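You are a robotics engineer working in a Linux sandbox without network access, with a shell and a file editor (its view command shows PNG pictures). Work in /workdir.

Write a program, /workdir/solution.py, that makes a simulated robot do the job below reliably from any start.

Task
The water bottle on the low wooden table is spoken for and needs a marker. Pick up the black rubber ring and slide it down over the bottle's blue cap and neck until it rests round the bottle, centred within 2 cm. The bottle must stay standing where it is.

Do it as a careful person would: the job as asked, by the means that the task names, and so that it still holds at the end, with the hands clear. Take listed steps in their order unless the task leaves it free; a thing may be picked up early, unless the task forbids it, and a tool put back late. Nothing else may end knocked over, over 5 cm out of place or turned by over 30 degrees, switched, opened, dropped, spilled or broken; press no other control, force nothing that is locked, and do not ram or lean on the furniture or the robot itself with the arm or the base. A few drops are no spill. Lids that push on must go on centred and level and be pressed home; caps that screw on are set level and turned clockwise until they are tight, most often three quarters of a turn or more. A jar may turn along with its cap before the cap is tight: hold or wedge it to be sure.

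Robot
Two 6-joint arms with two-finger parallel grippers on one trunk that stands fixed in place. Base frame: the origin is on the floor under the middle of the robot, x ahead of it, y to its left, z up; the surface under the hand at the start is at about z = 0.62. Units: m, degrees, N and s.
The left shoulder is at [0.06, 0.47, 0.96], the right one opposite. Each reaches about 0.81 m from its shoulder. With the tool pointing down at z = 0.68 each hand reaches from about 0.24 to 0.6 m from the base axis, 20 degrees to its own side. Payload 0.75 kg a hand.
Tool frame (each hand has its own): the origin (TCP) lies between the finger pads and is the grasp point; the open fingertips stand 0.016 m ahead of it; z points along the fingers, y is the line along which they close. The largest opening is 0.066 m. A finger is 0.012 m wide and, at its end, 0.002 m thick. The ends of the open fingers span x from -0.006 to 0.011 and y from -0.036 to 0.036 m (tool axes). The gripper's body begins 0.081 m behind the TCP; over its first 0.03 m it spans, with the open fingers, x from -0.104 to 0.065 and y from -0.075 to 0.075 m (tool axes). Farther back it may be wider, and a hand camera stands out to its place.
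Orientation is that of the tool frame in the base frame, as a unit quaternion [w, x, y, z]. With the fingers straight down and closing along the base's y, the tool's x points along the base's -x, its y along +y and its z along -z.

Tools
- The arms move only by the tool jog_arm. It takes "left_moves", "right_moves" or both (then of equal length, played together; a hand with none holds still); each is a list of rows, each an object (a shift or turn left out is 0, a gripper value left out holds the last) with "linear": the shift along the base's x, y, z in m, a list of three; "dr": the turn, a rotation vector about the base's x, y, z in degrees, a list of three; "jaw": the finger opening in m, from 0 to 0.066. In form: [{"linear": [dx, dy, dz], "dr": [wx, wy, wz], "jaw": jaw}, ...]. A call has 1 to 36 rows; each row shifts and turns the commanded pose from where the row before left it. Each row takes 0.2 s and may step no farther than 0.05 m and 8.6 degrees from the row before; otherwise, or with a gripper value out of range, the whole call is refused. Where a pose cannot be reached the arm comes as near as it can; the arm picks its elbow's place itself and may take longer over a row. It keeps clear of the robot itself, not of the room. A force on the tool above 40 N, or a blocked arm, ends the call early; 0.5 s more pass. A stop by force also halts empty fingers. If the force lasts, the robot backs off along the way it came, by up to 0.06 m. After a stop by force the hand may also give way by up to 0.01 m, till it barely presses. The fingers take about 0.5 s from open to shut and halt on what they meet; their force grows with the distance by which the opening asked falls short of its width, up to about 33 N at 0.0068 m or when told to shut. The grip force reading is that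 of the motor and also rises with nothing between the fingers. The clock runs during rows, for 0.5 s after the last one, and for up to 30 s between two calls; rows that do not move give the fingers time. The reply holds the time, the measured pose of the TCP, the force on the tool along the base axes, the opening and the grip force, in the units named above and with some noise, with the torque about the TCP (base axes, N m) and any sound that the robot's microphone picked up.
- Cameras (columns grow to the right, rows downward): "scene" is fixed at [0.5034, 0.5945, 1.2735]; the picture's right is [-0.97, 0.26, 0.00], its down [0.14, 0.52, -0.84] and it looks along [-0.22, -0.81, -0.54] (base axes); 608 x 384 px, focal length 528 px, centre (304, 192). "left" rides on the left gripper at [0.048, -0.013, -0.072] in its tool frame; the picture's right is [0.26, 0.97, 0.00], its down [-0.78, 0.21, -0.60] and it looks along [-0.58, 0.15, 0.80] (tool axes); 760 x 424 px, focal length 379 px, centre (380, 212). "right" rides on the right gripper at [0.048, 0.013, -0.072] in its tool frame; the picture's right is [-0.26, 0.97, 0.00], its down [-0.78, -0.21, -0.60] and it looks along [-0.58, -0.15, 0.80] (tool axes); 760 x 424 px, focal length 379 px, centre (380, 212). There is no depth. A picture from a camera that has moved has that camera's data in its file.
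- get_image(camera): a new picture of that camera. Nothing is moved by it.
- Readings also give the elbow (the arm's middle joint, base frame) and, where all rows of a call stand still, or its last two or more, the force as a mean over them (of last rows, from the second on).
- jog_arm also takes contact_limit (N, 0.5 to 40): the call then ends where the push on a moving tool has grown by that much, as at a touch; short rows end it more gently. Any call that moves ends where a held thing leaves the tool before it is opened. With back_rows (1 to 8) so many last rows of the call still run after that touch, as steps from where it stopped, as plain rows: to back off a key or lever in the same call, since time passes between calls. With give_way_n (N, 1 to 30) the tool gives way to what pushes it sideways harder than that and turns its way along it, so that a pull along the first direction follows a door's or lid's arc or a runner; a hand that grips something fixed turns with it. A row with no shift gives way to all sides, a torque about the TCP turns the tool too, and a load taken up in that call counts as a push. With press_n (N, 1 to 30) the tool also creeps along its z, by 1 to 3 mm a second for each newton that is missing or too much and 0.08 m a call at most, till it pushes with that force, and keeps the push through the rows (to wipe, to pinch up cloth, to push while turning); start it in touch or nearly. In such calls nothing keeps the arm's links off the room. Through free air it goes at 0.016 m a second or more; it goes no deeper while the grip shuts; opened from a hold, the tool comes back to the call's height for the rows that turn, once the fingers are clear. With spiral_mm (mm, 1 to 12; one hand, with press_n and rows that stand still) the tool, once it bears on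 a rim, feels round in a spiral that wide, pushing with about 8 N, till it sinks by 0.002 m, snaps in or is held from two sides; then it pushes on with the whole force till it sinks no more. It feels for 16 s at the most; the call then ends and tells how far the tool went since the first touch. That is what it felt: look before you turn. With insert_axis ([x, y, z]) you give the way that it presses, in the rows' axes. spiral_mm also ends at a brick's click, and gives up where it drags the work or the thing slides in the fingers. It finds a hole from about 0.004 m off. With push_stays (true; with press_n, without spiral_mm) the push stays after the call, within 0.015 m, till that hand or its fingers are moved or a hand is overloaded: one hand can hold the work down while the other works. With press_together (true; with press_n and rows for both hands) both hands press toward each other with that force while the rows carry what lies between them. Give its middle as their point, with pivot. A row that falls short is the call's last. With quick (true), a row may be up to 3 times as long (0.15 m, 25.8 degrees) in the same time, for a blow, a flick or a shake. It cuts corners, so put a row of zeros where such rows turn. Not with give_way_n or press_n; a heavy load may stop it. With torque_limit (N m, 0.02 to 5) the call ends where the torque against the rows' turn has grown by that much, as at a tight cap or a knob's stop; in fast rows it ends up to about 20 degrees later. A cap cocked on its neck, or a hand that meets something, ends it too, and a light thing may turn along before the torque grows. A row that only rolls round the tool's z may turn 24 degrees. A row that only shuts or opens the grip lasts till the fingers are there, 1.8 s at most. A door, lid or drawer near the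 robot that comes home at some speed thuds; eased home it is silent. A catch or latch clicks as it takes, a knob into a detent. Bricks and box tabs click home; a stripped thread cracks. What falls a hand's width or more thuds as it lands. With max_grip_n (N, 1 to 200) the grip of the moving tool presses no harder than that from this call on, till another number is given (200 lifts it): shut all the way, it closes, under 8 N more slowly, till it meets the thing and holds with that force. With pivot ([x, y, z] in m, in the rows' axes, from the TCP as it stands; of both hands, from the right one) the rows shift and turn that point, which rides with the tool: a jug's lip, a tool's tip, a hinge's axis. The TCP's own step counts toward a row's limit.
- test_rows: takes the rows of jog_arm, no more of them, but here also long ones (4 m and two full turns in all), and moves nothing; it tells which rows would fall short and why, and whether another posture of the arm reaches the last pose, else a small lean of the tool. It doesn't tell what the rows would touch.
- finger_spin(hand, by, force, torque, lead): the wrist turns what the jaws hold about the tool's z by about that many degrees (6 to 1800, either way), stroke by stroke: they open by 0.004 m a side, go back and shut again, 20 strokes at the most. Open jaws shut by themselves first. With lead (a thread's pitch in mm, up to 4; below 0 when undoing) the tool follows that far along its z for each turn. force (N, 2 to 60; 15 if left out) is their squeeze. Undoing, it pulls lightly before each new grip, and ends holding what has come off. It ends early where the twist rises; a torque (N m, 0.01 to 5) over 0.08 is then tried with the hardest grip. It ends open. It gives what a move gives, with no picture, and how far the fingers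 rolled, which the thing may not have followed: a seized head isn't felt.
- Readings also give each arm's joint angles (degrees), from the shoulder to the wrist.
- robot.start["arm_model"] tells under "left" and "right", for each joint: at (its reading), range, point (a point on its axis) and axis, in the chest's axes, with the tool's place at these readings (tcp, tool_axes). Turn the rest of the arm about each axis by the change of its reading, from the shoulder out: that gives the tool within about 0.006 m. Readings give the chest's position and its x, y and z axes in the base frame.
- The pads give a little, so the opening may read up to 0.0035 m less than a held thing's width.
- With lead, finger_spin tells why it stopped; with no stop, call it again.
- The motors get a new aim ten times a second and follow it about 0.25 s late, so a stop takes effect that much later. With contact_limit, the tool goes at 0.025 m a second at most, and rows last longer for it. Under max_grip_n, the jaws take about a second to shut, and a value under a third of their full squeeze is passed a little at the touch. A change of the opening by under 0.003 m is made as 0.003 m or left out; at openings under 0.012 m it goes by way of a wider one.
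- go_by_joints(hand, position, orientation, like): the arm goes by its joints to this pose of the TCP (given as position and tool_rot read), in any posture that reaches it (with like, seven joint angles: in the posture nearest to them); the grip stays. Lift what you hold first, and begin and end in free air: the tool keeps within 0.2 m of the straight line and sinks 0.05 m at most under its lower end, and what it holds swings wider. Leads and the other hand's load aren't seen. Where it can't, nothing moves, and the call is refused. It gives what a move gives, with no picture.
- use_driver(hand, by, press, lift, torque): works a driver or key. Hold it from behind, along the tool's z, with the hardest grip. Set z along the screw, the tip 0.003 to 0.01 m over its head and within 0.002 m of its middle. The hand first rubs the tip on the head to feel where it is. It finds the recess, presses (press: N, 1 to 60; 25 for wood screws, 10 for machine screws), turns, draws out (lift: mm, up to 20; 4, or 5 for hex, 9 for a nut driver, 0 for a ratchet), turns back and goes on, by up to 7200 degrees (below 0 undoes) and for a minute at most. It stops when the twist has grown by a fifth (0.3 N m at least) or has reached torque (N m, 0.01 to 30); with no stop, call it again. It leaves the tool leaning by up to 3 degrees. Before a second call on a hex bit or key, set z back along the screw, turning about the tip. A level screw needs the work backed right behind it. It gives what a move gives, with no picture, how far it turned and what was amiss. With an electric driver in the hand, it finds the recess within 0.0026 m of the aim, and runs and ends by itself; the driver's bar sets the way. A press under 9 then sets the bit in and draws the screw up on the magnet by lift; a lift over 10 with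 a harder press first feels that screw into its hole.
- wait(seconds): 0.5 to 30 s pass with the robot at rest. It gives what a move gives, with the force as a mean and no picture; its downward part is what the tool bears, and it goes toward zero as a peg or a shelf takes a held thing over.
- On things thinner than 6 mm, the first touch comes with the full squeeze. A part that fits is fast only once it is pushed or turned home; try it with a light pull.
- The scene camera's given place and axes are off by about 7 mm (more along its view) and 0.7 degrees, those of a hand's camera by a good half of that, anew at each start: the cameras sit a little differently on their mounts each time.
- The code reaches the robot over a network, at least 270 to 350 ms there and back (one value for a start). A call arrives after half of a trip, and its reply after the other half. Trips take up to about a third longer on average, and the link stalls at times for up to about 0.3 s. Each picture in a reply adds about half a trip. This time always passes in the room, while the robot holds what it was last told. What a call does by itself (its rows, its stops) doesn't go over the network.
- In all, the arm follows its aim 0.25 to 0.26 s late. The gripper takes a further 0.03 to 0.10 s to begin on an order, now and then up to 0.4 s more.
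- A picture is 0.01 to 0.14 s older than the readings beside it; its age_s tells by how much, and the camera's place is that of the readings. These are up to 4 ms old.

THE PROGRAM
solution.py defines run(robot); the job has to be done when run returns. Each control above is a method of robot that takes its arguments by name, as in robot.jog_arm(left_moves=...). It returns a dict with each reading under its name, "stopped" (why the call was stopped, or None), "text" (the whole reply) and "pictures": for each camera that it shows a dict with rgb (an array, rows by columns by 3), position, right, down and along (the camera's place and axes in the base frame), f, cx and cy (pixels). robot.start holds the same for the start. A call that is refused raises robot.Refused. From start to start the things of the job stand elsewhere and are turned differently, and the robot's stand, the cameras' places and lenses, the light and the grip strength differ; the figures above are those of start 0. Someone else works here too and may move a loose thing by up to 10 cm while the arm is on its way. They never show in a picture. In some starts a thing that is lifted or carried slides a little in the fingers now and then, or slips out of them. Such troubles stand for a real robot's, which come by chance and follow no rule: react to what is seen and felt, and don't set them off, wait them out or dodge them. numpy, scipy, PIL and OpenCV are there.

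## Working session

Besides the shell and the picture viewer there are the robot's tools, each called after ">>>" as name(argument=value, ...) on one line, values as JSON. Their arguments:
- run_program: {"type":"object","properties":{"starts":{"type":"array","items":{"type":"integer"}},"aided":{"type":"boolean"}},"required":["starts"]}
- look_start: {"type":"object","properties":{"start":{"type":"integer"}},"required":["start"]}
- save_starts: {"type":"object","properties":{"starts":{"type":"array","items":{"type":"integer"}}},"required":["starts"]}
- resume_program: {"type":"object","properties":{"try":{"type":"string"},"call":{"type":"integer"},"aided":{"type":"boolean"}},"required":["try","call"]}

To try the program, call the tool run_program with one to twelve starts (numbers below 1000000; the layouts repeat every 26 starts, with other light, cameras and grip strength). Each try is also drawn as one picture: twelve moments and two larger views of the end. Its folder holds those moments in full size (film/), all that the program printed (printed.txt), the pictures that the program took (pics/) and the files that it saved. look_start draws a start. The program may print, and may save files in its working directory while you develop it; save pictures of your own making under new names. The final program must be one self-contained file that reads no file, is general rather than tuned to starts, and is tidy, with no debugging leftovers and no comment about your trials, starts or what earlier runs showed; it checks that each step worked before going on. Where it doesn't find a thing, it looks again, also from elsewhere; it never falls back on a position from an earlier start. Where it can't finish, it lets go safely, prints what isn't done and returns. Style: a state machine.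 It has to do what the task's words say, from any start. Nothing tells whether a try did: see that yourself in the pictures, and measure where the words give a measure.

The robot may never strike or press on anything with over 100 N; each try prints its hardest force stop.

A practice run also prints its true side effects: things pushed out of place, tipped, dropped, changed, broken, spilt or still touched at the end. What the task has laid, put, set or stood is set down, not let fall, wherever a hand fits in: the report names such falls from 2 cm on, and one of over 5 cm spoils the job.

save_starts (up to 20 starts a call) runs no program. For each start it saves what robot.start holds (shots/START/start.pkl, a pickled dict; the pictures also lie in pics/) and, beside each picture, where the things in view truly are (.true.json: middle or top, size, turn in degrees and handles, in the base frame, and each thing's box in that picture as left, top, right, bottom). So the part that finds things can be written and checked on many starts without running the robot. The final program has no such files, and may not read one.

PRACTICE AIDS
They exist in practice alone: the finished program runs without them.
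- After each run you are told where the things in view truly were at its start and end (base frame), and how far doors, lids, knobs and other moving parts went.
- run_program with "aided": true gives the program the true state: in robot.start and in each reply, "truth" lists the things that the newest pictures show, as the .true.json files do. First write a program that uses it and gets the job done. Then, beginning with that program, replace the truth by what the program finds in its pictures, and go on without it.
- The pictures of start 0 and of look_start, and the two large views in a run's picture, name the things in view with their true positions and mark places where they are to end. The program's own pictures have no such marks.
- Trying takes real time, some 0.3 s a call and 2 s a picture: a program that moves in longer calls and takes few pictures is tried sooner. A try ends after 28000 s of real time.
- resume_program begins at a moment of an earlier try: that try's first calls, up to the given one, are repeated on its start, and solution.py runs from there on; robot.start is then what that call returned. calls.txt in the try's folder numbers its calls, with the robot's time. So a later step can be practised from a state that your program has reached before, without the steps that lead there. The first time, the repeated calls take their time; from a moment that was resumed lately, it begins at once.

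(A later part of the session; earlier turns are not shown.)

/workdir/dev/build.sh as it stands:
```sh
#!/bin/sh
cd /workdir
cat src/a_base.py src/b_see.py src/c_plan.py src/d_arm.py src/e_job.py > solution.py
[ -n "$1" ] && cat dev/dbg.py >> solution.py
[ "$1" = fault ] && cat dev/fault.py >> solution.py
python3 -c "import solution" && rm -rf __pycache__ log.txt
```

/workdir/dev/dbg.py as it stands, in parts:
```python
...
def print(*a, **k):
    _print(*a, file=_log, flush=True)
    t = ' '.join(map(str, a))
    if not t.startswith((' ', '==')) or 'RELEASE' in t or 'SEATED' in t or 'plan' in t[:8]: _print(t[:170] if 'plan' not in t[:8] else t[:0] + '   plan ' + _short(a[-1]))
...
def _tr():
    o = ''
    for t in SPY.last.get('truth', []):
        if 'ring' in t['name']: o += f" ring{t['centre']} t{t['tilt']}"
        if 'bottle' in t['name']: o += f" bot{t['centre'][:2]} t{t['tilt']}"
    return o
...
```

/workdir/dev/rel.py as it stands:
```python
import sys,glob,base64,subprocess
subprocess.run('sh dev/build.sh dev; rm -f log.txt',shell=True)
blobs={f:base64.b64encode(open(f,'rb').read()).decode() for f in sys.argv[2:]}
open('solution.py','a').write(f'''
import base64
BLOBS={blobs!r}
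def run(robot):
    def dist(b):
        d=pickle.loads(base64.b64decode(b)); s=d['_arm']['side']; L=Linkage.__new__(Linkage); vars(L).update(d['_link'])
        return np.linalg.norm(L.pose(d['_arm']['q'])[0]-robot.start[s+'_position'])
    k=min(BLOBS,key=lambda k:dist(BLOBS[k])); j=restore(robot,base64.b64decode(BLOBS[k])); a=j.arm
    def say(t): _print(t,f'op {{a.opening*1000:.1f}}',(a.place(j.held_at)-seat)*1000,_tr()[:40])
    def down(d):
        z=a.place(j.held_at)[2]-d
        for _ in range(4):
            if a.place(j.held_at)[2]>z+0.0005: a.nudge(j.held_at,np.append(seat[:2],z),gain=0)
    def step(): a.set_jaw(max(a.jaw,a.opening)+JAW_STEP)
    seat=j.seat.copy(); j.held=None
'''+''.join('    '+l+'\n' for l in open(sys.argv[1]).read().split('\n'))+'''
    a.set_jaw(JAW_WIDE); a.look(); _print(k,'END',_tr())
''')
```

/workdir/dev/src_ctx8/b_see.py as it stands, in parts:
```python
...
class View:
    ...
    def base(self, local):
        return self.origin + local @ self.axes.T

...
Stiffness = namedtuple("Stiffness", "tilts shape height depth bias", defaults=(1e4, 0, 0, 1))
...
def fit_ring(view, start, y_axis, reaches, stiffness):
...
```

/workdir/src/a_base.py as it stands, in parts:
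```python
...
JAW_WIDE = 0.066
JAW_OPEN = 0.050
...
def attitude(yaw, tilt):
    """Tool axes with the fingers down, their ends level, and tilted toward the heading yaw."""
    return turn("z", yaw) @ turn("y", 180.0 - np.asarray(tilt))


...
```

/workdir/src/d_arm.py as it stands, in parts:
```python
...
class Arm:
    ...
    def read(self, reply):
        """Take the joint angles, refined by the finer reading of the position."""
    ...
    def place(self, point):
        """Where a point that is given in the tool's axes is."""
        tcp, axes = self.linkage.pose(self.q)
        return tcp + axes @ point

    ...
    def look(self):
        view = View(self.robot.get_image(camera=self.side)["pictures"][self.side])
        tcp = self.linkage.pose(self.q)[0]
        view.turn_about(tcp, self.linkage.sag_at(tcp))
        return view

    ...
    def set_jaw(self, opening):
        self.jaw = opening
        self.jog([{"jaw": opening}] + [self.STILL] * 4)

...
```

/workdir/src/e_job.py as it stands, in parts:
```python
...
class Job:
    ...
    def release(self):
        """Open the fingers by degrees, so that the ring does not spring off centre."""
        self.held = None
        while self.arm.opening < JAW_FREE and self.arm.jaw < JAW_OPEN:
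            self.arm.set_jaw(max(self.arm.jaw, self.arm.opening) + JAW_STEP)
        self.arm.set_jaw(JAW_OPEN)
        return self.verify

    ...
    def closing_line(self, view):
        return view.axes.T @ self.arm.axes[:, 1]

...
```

```bash
cd /workdir && python3 - <<'E'
import glob,re
for f in sorted(glob.glob('runs/0[3-5]*/log.txt')):
    L=open(f).read()
    for m in re.finditer(r'RELEASE miss \[([^\]]*)\][^\n]*\n== release[^\n]*\n((?:   jaw[^\n]*\n)+)(?:.*\n){1,4}?   SEATED[^\n]*in tool \[([^\]]*)\][^\n]*?(?:ring\[([^\]]*)\] t(\d+))',L):
        js=re.findall(r'\) ([\d.]+) ([\d.]+) +ring\[[^\]]*, ([\d.]+)\] t(\d+)',m[2])
        if js: print(f.split('/')[1].ljust(14),' '.join(m[1].split()).ljust(18),' '.join(f'{float(a)*1000:.1f}/{b}/t{d}'.ljust(13) for a,b,c,d in js[:4]),'=>',m[5])
E
```

```text
030_start10    -0.02 0.12 -0.43   30.1/1.5/t0   33.3/0.8/t0   36.3/0.8/t6   39.4/0.1/t7   => 7
030_start12    -0.06 -0.31 1.17   29.5/1.0/t0   32.6/0.1/t0   35.8/0.9/t20  38.9/0.1/t21  => 21
030_start14    0.08 -0.14 0.54    29.8/1.6/t0   32.9/0.6/t0   36.0/0.1/t28  39.1/0.0/t28  => 28
030_start15    -0.22 0.13 1.      29.6/1.0/t0   32.6/0.4/t0   35.7/0.3/t8   38.8/0.1/t10  => 10
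030_start16    0.04 0.1 -0.12     29.8/0.4/t0   32.9/0.3/t0   36.0/0.0/t1   38.7/0.0/t1   => 1
030_start3     0.17 -0.17 1.58    29.6/0.8/t0   33.2/1.0/t0   36.3/0.4/t6   39.3/0.2/t6   => 6
030_start4     -0.09 -0.31 1.14   29.2/0.1/t0   32.6/0.1/t0   35.5/0.4/t4   38.5/0.0/t4   => 4
030_start7     -0.01 0.37 1.42    29.7/1.4/t0   33.0/0.3/t2   36.0/0.0/t11  38.9/0.1/t11  => 11
031_start17    0.2 0.13 0.58      30.4/1.4/t0   33.6/0.7/t4   36.5/0.0/t17  39.6/0.1/t17  => 17
031_start18    0.19 -0.3 1.69     29.6/1.1/t0   32.9/0.2/t0   36.0/0.6/t16  39.0/0.1/t17  => 17
031_start19    0.05 -0.18 -0.23   30.3/0.4/t0   33.3/0.6/t1   36.4/0.0/t4   39.4/0.0/t4   => 4
031_start20    0.33 -0.12 0.16    28.7/1.6/t0   32.5/0.4/t3   36.0/0.1/t64  38.8/0.0/t64  => 64
031_start21    0.05 0.59 1.16     29.8/1.0/t0   33.0/0.5/t0   36.0/0.0/t15  39.0/0.1/t15  => 15
031_start22    0.37 0.3 1.05      29.6/0.2/t1   32.4/0.0/t21  35.4/0.0/t21  38.2/0.0/t21  => 22
031_start23    -0.08 -0.43 0.62   29.5/1.1/t0   32.8/0.4/t0   35.6/0.1/t2   38.9/0.0/t2   => 2
031_start24    0.66 -0.02 1.58    29.9/1.3/t0   33.3/0.7/t1   36.0/0.1/t14  39.1/0.1/t14  => 14
031_start25    0.31 0.31 1.48     30.1/0.8/t0   33.3/0.9/t0   36.2/0.1/t13  39.0/0.0/t13  => 13
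032_start1     -0.12 -0.06 -0.38  29.6/0.5/t0   32.7/0.2/t0   35.7/0.3/t12  38.8/0.1/t12  => 12
032_start12    0.14 0.13 0.88     29.5/0.8/t0   32.6/0.6/t0   35.5/0.1/t18  38.6/0.0/t18  => 18
032_start14    -0.05 0.33 0.81    30.1/1.4/t1   33.2/0.5/t0   36.3/0.1/t22  39.1/0.0/t22  => 22
032_start17    0.05 0.05 -0.52    30.1/1.2/t0   33.3/0.6/t1   36.3/0.0/t2   39.3/0.1/t2   => 2
032_start18    0.15 0.35 1.13     29.8/1.5/t0   32.9/0.3/t0   35.9/0.0/t2   38.9/0.0/t2   => 2
032_start19    -0.43 0.09 -0.25   30.1/1.7/t0   33.2/0.8/t4   36.4/0.6/t5   39.3/0.1/t8   => 8
032_start20    0.15 0.17 0.25     29.4/1.6/t0   32.5/0.5/t0   35.7/0.4/t8   38.8/0.0/t9   => 9
032_start22    -0.24 0.5 0.7      29.8/1.2/t0   33.0/0.1/t0   36.0/0.0/t5   39.0/0.0/t5   => 5
032_start5     0.44 -0.26 0.47    30.1/0.7/t0   33.2/0.3/t1   36.3/0.0/t11  39.3/0.0/t11  => 11
032_start6     -0.72 0.2 0.67     29.7/0.8/t0   32.8/1.2/t1   35.8/0.1/t8   38.9/0.1/t8   => 8
039_start109   0.17 -0.48 0.8     29.2/0.1/t0   32.0/0.1/t80  35.7/0.0/t0   38.8/0.0/t0   => 0
039_start109   -0.42 0.41 1.16    28.6/1.6/t1   32.6/0.2/t0   35.7/0.3/t5   38.8/0.0/t6   => 6
039_start124   0.4 -0.09 1.01     29.8/0.9/t0   33.0/0.3/t0   36.0/0.3/t3   38.9/0.1/t2   => 2
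039_start135   0.55 0.07 1.08     29.9/1.4/t0   33.0/0.3/t2   36.1/0.1/t12  39.0/0.1/t12  => 12
039_start150   -0.28 0.42 0.78    29.6/1.2/t0   32.8/0.4/t1   36.3/0.0/t2   39.0/0.0/t5   => 5
039_start31    0.08 0.04 0.19     29.9/1.2/t0   33.0/1.0/t0   35.9/0.0/t4   39.0/0.1/t4   => 4
039_start46    -0.12 0.27 1.24    29.7/0.9/t0   32.8/0.5/t0   35.8/0.3/t1   38.9/0.0/t1   => 1
039_start57    0.19 0.08 1.04     29.2/0.3/t1   32.0/0.0/t6   36.0/0.6/t20  39.1/0.2/t21  => 21
039_start72    0.2 0.18 0.85      29.5/1.7/t0   32.8/0.3/t1   35.6/0.5/t10  38.9/0.0/t12  => 12
039_start98    -0.23 -0.18 -0.02  29.9/0.6/t0   32.9/0.2/t0   35.8/0.1/t17  38.9/0.1/t17  => 17
040_start109   0.1 -0.24 1.04     29.6/0.8/t0   32.6/0.3/t0   35.7/0.3/t5   38.8/0.0/t20  => 20
040_start26    0.3 -0.84 0.87     29.8/0.8/t0   33.0/0.5/t4   35.8/0.0/t25  39.0/0.1/t25  => 25
040_start27    -0.23 -0.06 0.47   29.6/0.9/t0   32.7/0.3/t0   35.7/0.2/t10  38.8/0.1/t10  => 10
040_start28    0.28 -0.63 1.38    30.0/0.8/t0   32.9/0.6/t0   35.9/0.0/t25  38.9/0.0/t25  => 25
040_start29    0.05 0. 0.61       29.2/1.2/t0   32.6/0.5/t0   35.7/0.2/t1   38.8/0.1/t1   => 1
040_start30    0.37 -0.4 1.69     29.6/0.7/t0   33.0/0.4/t0   36.3/0.1/t6   39.3/0.0/t6   => 6
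040_start32    -0.39 -0.31 0.84   29.6/0.9/t0   32.8/0.0/t0   35.9/0.0/t12  38.6/0.1/t11  => 11
040_start33    0.26 0.04 1.39     29.6/1.0/t1   32.9/0.7/t2   35.9/0.1/t10  38.9/0.1/t10  => 10
040_start34    0.31 0.03 1.       30.0/0.7/t0   33.1/0.7/t0   35.9/0.1/t1   39.0/0.1/t1   => 1
040_start35    -0.2 0.15 0.43     29.6/1.1/t0   32.9/0.3/t0   36.1/0.9/t3   39.1/0.1/t6   => 6
040_start36    0.1 -0.31 0.75     29.9/0.9/t0   33.1/0.2/t0   36.0/0.3/t5   39.2/0.0/t6   => 6
040_start83    0.26 0.25 0.7      29.6/0.8/t0   32.8/0.3/t1   35.9/0.5/t13  39.1/0.1/t17  => 17
045_start54    -0.37 0.06 1.57    30.3/1.0/t180 33.3/0.5/t178 36.3/0.0/t170 39.3/0.1/t170 => 170
045_start56    0.2 -0.17 0.93     29.8/1.3/t0   32.8/0.7/t0   35.9/0.0/t1   38.8/0.0/t1   => 1
045_start58    -0.04 -0.2 0.76    29.4/0.6/t0   32.6/0.5/t0   35.8/0.3/t6   38.7/0.0/t6   => 6
045_start59    -2.3 -11.1 40.65   29.6/0.0/t0   32.5/0.2/t0   35.5/0.1/t0   38.4/0.1/t0   => 0
045_start61    0.14 -0.38 0.84    30.6/0.9/t0   33.7/0.4/t0   36.7/0.7/t10  39.8/0.1/t10  => 10
045_start63    0.5 -0.09 0.47     29.7/1.7/t0   32.9/0.3/t0   35.7/0.1/t13  38.8/0.0/t13  => 13
045_start64    0.09 0.16 0.18     29.7/0.7/t0   32.8/0.2/t0   35.8/0.1/t1   38.9/0.0/t1   => 1
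045_start65    -0.15 0.18 1.67    29.5/1.4/t1   32.8/1.2/t0   35.8/0.2/t13  38.8/0.0/t13  => 13
045_start66    0.06 0.1 1.32      30.1/0.8/t0   33.2/0.7/t1   36.2/0.6/t2   39.2/0.1/t1   => 1
045_start70    -0.25 -0.28 0.83   29.8/1.1/t0   33.0/0.5/t0   36.0/0.1/t6   39.1/0.0/t6   => 6
045_start71    -0.25 -0.01 -0.02  30.0/0.7/t0   33.0/0.1/t0   36.3/0.2/t15  39.2/0.1/t17  => 17
045_start75    0.36 -0.2 0.92     30.4/1.3/t0   33.3/0.5/t1   36.4/0.0/t15  39.5/0.0/t15  => 15
049_start2007  -0.1 -0.14 0.46    26.7/2.7/t0   32.7/0.0/t0   35.7/0.9/t1   38.7/0.1/t1   => 1
058_start2014  0.45 0.07 0.38     29.6/1.0/t0   32.8/0.3/t1   35.5/0.0/t14  38.6/0.0/t14  => 14
058_start2015  0.02 -0.03 -0.47   29.5/1.5/t0   32.8/0.1/t0   35.8/0.6/t1   38.8/0.0/t1   => 1
058_start2016  0.22 -0.17 -0.45   29.6/0.5/t0   32.8/0.6/t0   35.8/0.2/t4   38.8/0.1/t10  => 10
058_start2017  0.33 0.09 1.19     29.3/0.9/t1   32.8/1.0/t2   35.9/0.0/t21  38.6/0.0/t21  => 21
058_start2018  -0.31 -0.32 0.8    29.6/0.8/t1   32.9/0.6/t0   35.7/0.1/t1   38.8/0.0/t1   => 1
058_start2019  -0.15 0.3 0.34     29.6/1.0/t0   32.8/0.1/t1   35.9/0.1/t27  38.6/0.0/t27  => 27
058_start2020  -0.02 0.13 0.47    29.7/0.8/t0   33.0/0.7/t0   36.0/0.2/t3   38.9/0.1/t7   => 7
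058_start2021  0.14 0.25 -0.87    30.1/0.8/t0   33.3/0.0/t1   36.0/0.0/t3   39.2/0.0/t3   => 3
058_start2022  0.16 0.21 0.61     29.8/0.8/t0   32.9/0.0/t1   35.9/0.0/t180 38.9/0.1/t180 => 180
058_start2022  0.05 -0.05 -0.25   29.8/1.1/t179 33.0/0.8/t179 36.0/0.5/t166 39.0/0.0/t162 => 162
058_start2023  0.39 0.01 0.99     29.5/1.3/t1   32.8/0.8/t1   35.7/0.1/t12  38.7/0.0/t10  => 10
058_start2026  -0.17 -0.02 0.2    30.0/0.8/t2   33.1/0.4/t0   36.0/0.0/t8   38.9/0.0/t8   => 8
058_start2027  0.03 0.28 -0.08    29.8/1.4/t0   32.9/0.5/t0   35.9/0.3/t10  39.0/0.1/t14  => 14
```

```bash
cd /workdir && cat dev/v1.txt; echo; cat dev/states.txt; echo; ls runs | awk -F_ '{print $1}' | uniq -c | awk '{printf "%s:%s ",$2,$1}'; echo; for d in runs/03[3-8]_*; do echo "$d: $(sed -n '/seat=j.seat.copy/,$p' $d/solution.py | tail -n +2 | tr -s ' ' | tr '\n' ';' | cut -c1-170)"; cut -c1-120 $d/printed.txt; done; ls runs/058_*/state_*.pkl runs/047_*/state_*.pkl runs/041_*/state_*.pkl | tr '\n' ' '
```

```text
step(); step(); a.look(); say('two')
down(0.002); a.look(); say('down')
step(); a.look(); say('three')
step()

runs/032_start14/state_80.pkl runs/032_start12/state_65.pkl runs/031_start20/state_133.pkl runs/031_start17/state_115.pkl runs/031_start18/state_54.pkl runs/031_start22/state_94.pkl runs/032_start1/state_57.pkl runs/032_start5/state_96.pkl

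003:1 004:1 005:1 006:1 007:1 008:1 009:1 010:1 011:1 012:1 013:1 014:1 015:1 016:1 017:1 018:1 019:2 020:1 021:1 022:1 023:3 024:1 025:1 026:1 027:8 028:2 029:8 030:8 031:9 032:10 033:1 034:1 035:1 036:1 037:1 038:1 039:10 040:12 041:12 045:12 047:12 048:12 049:1 050:1 051:1 052:1 053:1 054:1 055:1 056:1 057:8 058:12 
runs/033_start14:  step(); step(); a.look(); say('two'); down(0.002); a.look(); say('down'); step(); a.look(); say('three'); step(); ;; a.set_jaw(JAW_WIDE); a.look(); _print(k,'END',_tr())
two op 33.2 [-0.69  0.99  0.54]  ring[0.496, 0.101, 0.849] t0 bot[0.496,
down op 33.2 [ 0.38  0.34 -0.9 ]  ring[0.497, 0.101, 0.849] t0 bot[0.496,
three op 36.3 [ 0.53  0.84 -2.08]  ring[0.501, 0.099, 0.847] t37 bot[0.496
runs/032_start14/state_80.pkl END  ring[0.511, 0.096, 0.835] t78 bot[0.496, 0.101] t0
runs/034_start12:  step(); step(); a.look(); say('two'); down(0.002); a.look(); say('down'); step(); a.look(); say('three'); step(); ;; a.set_jaw(JAW_WIDE); a.look(); _print(k,'END',_tr())
two op 32.6 [-0.19  0.56  0.3 ]  ring[0.324, 0.179, 0.85] t0 bot[0.324, 
down op 32.6 [-0.96  0.96 -2.74]  ring[0.324, 0.179, 0.85] t0 bot[0.324, 
three op 35.8 [-1.06  0.96 -2.84]  ring[0.323, 0.18, 0.849] t3 bot[0.324, 
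runs/032_start12/state_65.pkl END  ring[0.323, 0.18, 0.849] t4 bot[0.324, 0.18] t0
runs/035_start20:  step(); step(); a.look(); say('two'); down(0.002); a.look(); say('down'); step(); a.look(); say('three'); step(); ;; a.set_jaw(JAW_WIDE); a.look(); _print(k,'END',_tr())
two op 32.5 [ 0.02 -0.12 -1.23]  ring[0.497, 0.096, 0.849] t4 bot[0.499,
down op 32.5 [-0.39  0.14 -3.33]  ring[0.497, 0.096, 0.849] t9 bot[0.499,
three op 35.3 [-1.53  0.58 -5.51]  ring[0.493, 0.099, 0.845] t48 bot[0.499
runs/031_start20/state_133.pkl END  ring[0.488, 0.101, 0.84] t66 bot[0.499, 0.095] t0
runs/036_start18:  step(); step(); a.look(); say('two'); down(0.002); a.look(); say('down'); step(); a.look(); say('three'); step(); ;; a.set_jaw(JAW_WIDE); a.look(); _print(k,'END',_tr())
two op 32.9 [ 0.19 -0.3   1.19]  ring[0.558, 0.182, 0.85] t0 bot[0.557, 
down op 32.9 [ 0.07  0.01 -0.59]  ring[0.558, 0.182, 0.85] t3 bot[0.557, 
three op 36.0 [-0.36  0.03 -2.37]  ring[0.559, 0.181, 0.849] t10 bot[0.557
runs/031_start18/state_54.pkl END  ring[0.559, 0.181, 0.848] t15 bot[0.557, 0.182] t0
runs/037_start22:  step(); step(); a.look(); say('two'); down(0.002); a.look(); say('down'); step(); a.look(); say('three'); step(); ;; a.set_jaw(JAW_WIDE); a.look(); _print(k,'END',_tr())
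two op 32.4 [0.76 0.7  0.85]  ring[0.476, 0.007, 0.848] t21 bot[0.473
down op 32.4 [2.01 0.89 0.98]  ring[0.477, 0.007, 0.847] t22 bot[0.473
three op 35.2 [1.9  0.78 0.98]  ring[0.475, 0.006, 0.848] t21 bot[0.473
runs/031_start22/state_94.pkl END  ring[0.46, 0.001, 0.849] t17 bot[0.465, 0.001] t5
runs/038_start1:  step(); step(); a.look(); say('two'); down(0.002); a.look(); say('down'); step(); a.look(); say('three'); step(); ;; a.set_jaw(JAW_WIDE); a.look(); _print(k,'END',_tr())
two op 32.7 [-0.23  0.14 -0.68]  ring[0.524, 0.057, 0.85] t0 bot[0.524, 
down op 32.7 [ 0.17 -0.35 -2.67]  ring[0.524, 0.057, 0.849] t0 bot[0.524,
three op 35.7 [ 0.04  0.17 -4.18]  ring[0.526, 0.055, 0.848] t14 bot[0.524
runs/032_start1/state_57.pkl END  ring[0.526, 0.055, 0.848] t16 bot[0.524, 0.057] t0
runs/041_start37/state_77.pkl runs/041_start38/state_90.pkl runs/041_start39/state_62.pkl runs/041_start40/state_70.pkl runs/041_start41/state_139.pkl runs/041_start42/state_86.pkl runs/041_start43/state_98.pkl runs/041_start44/state_57.pkl runs/041_start45/state_67.pkl runs/041_start47/state_77.pkl runs/041_start48/state_62.pkl runs/041_start49/state_59.pkl runs/047_start1008/state_104.pkl runs/047_start1012/state_102.pkl runs/047_start1018/state_45.pkl runs/047_start1023/state_69.pkl runs/047_start1025/state_47.pkl runs/047_start1036/state_104.pkl runs/047_start1038/state_152.pkl runs/047_start1039/state_55.pkl runs/047_start1046/state_107.pkl runs/047_start1051/state_51.pkl runs/047_start1057/state_116.pkl runs/047_start75/state_88.pkl runs/058_start2014/state_81.pkl runs/058_start2015/state_64.pkl runs/058_start2016/state_64.pkl runs/058_start2017/state_107.pkl runs/058_start2018/state_116.pkl runs/058_start2019/state_152.pkl runs/058_start2020/state_67.pkl runs/058_start2021/state_78.pkl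 runs/058_start2022/state_160.pkl runs/058_start2022/state_55.pkl runs/058_start2023/state_44.pkl runs/058_start2026/state_89.pkl runs/058_start2027/state_200.pkl 
```

```bash
cd /workdir && python3 - <<'E'
s=open('dev/rel.py').read()
s=s.replace("""    def say(t): _print(t,f'op {{a.opening*1000:.1f}}',(a.place(j.held_at)-seat)*1000,_tr()[:40])
""","""    def say(t):
        v=a.look(); f=fit_ring(v,last[0],j.closing_line(v),(8,4,2),Stiffness(tilts=2,shape=(1,300),depth=3000)); last[0]=f
        _print(t,f'op {{a.opening*1000:.1f}} sq {{a.squeeze}} hand',(a.place(j.held_at)-seat)@H*1000,'ring',(v.base(f.centre)-seat)@H*1000,f'sh {{f.shape[0]:.3f}} q {{f.quality:.2f}}',_tr()[:32])
    last=[j.held]; H=attitude(j.plan.put.yaw,0)*[1,1,-1]
    def jaw(mm): a.set_jaw(mm/1000); say('')
""")
s=s.replace("a.set_jaw(JAW_WIDE); a.look(); _print(k,'END',_tr())","a.set_jaw(JAW_OPEN); a.look(); _print('END',_tr()[:32])")
open('dev/rel.py','w').write(s)
E
ls runs/058_*/state_*.pkl | tr '\n' ' ' > dev/states.txt
cat > dev/v2.txt <<'E'
say('')
jaw(31.2); jaw(34.4); jaw(37.6)
E
python3 dev/rel.py dev/v2.txt $(cat dev/states.txt); python3 -c "import solution"; rm -rf log.txt __pycache__
```

```text
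(no output)
```

>>> resume_program(try="058_start2022", call=55, aided=true)

```text
start 2022: the program ran to its end; ended at 99 s after 9 calls; force stops 0; side effects: none; picture: runs/059_start2022/film.png
truly, at the start (base frame, m): rubber sealing ring middle [0.288, 0.015, 0.623], turned -98.0 degrees; water bottle middle [0.499, 0.095, 0.733], turned 108.0 degrees; copper washer middle [0.374, -0.25, 0.622], turned 90.0 degrees
truly, at the end (base frame, m): rubber sealing ring middle [0.501, 0.097, 0.848], turned -15.0 degrees; water bottle middle [0.499, 0.095, 0.733], turned 108.0 degrees; copper washer middle [0.374, -0.25, 0.622], turned 90.0 degrees
 op 25.5 sq 2.3 hand [0.02 0.27 0.61] ring [-0.22  0.61  0.87] sh 0.283 q 0.64  ring[0.5, 0.096, 0.851] t2 bot[
 op 31.6 sq 1.2 hand [-0.14  0.23  0.91] ring [0.19 0.26 0.36] sh 0.352 q 0.62  ring[0.5, 0.095, 0.85] t2 bot[0
 op 34.7 sq 0.1 hand [-0.03  0.84  0.9 ] ring [ 0.93  1.55 -0.01] sh 0.033 q 0.73  ring[0.501, 0.097, 0.848] t13 b
 op 37.7 sq 0.1 hand [-0.1   0.78  0.9 ] ring [ 0.85  1.52 -0.03] sh 0.032 q 0.73  ring[0.501, 0.097, 0.848] t13 b
END  ring[0.501, 0.097, 0.848] t13 b
```

>>> resume_program(try="058_start2019", call=152, aided=true)

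```text
start 2019: the program ran to its end; ended at 251 s after 9 calls; force stops 0; side effects: none; picture: runs/060_start2019/film.png
truly, at the start (base frame, m): rubber sealing ring middle [0.402, -0.145, 0.623], turned 146.0 degrees; water bottle middle [0.505, 0.045, 0.733], turned 62.0 degrees; copper washer middle [0.504, -0.25, 0.622], turned 90.0 degrees
truly, at the end (base frame, m): rubber sealing ring middle [0.502, 0.05, 0.846], turned -146.0 degrees; water bottle middle [0.505, 0.045, 0.733], turned 62.0 degrees; copper washer middle [0.504, -0.25, 0.622], turned 90.0 degrees
 op 25.4 sq 3.0 hand [0.31 0.12 0.34] ring [0.3  0.17 0.25] sh 0.277 q 0.76  ring[0.504, 0.046, 0.852] t1 bo
 op 31.6 sq 0.7 hand [ 0.97 -0.14 -1.47] ring [ 0.94  0.11 -1.19] sh 0.116 q 0.70  ring[0.504, 0.046, 0.85] t0 bot
 op 34.7 sq 31.7 hand [ 0.97 -0.14 -1.47] ring [ 1.49  0.21 -2.  ] sh -0.003 q 0.82  ring[0.504, 0.047, 0.849] t9 bo
 op 37.4 sq 0.0 hand [ 0.97 -0.14 -1.47] ring [ 2.13  0.21 -2.88] sh 0.061 q 0.47  ring[0.502, 0.05, 0.846] t39 bo
END  ring[0.502, 0.05, 0.846] t39 bo
```

>>> resume_program(try="058_start2017", call=107, aided=true)

```text
start 2017: the program ran to its end; ended at 198 s after 9 calls; force stops 0; side effects: none; picture: runs/061_start2017/film.png
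truly, at the start (base frame, m): rubber sealing ring middle [0.495, -0.051, 0.623], turned 39.0 degrees; water bottle middle [0.393, 0.293, 0.733], turned -33.0 degrees
truly, at the end (base frame, m): rubber sealing ring middle [0.244, 0.269, 0.623], turned 148.0 degrees; water bottle middle [0.393, 0.293, 0.733], turned -33.0 degrees
 op 25.0 sq 2.5 hand [-0.25  0.24  1.19] ring [-0.43  0.08  1.43] sh 0.282 q 0.76  ring[0.392, 0.293, 0.853] t1 bo
 op 30.8 sq 0.6 hand [-0.22 -0.86  0.37] ring [ 0.38 -1.05 -0.32] sh 0.128 q 0.73  ring[0.393, 0.292, 0.849] t1 bo
 op 33.9 sq 0.1 hand [-1.42 -0.35  0.6 ] ring [-0.83 -0.54 -0.16] sh 0.128 q 0.00  ring[0.247, 0.263, 0.633] t141 
 op 37.8 sq 0.0 hand [-1.42 -0.6   0.6 ] ring [-0.8  -0.8  -0.19] sh 0.128 q 0.00  ring[0.244, 0.269, 0.623] t180 
END  ring[0.244, 0.269, 0.623] t180
```

>>> resume_program(try="058_start2014", call=81, aided=true)

```text
start 2014: the program ran to its end; ended at 124 s after 9 calls; force stops 0; side effects: none; picture: runs/062_start2014/film.png
truly, at the start (base frame, m): rubber sealing ring middle [0.4, 0.089, 0.623], turned 18.0 degrees; water bottle middle [0.324, 0.18, 0.733], turned 28.0 degrees; copper washer middle [0.462, -0.2, 0.622], turned 90.0 degrees
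truly, at the end (base frame, m): rubber sealing ring middle [0.323, 0.185, 0.846], turned 6.0 degrees; water bottle middle [0.324, 0.18, 0.733], turned 28.0 degrees
 op 25.0 sq 2.3 hand [-0.24  0.38  0.38] ring [-0.29  0.56  0.7 ] sh 0.298 q 0.61  ring[0.325, 0.18, 0.85] t0 bot[
 op 31.2 sq 0.4 hand [-0.39  1.43  0.27] ring [ 0.62  1.24 -0.34] sh 0.131 q 0.61  ring[0.324, 0.181, 0.85] t1 bot
 op 34.3 sq 0.5 hand [-0.47  1.91  0.07] ring [ 1.25  1.84 -0.5 ] sh 0.029 q 0.72  ring[0.324, 0.182, 0.849] t10 b
 op 37.1 sq 0.0 hand [-0.49  1.57  0.08] ring [ 2.74  1.56 -1.39] sh 0.098 q 0.49  ring[0.323, 0.185, 0.846] t32 b
END  ring[0.323, 0.185, 0.846] t32 b
```

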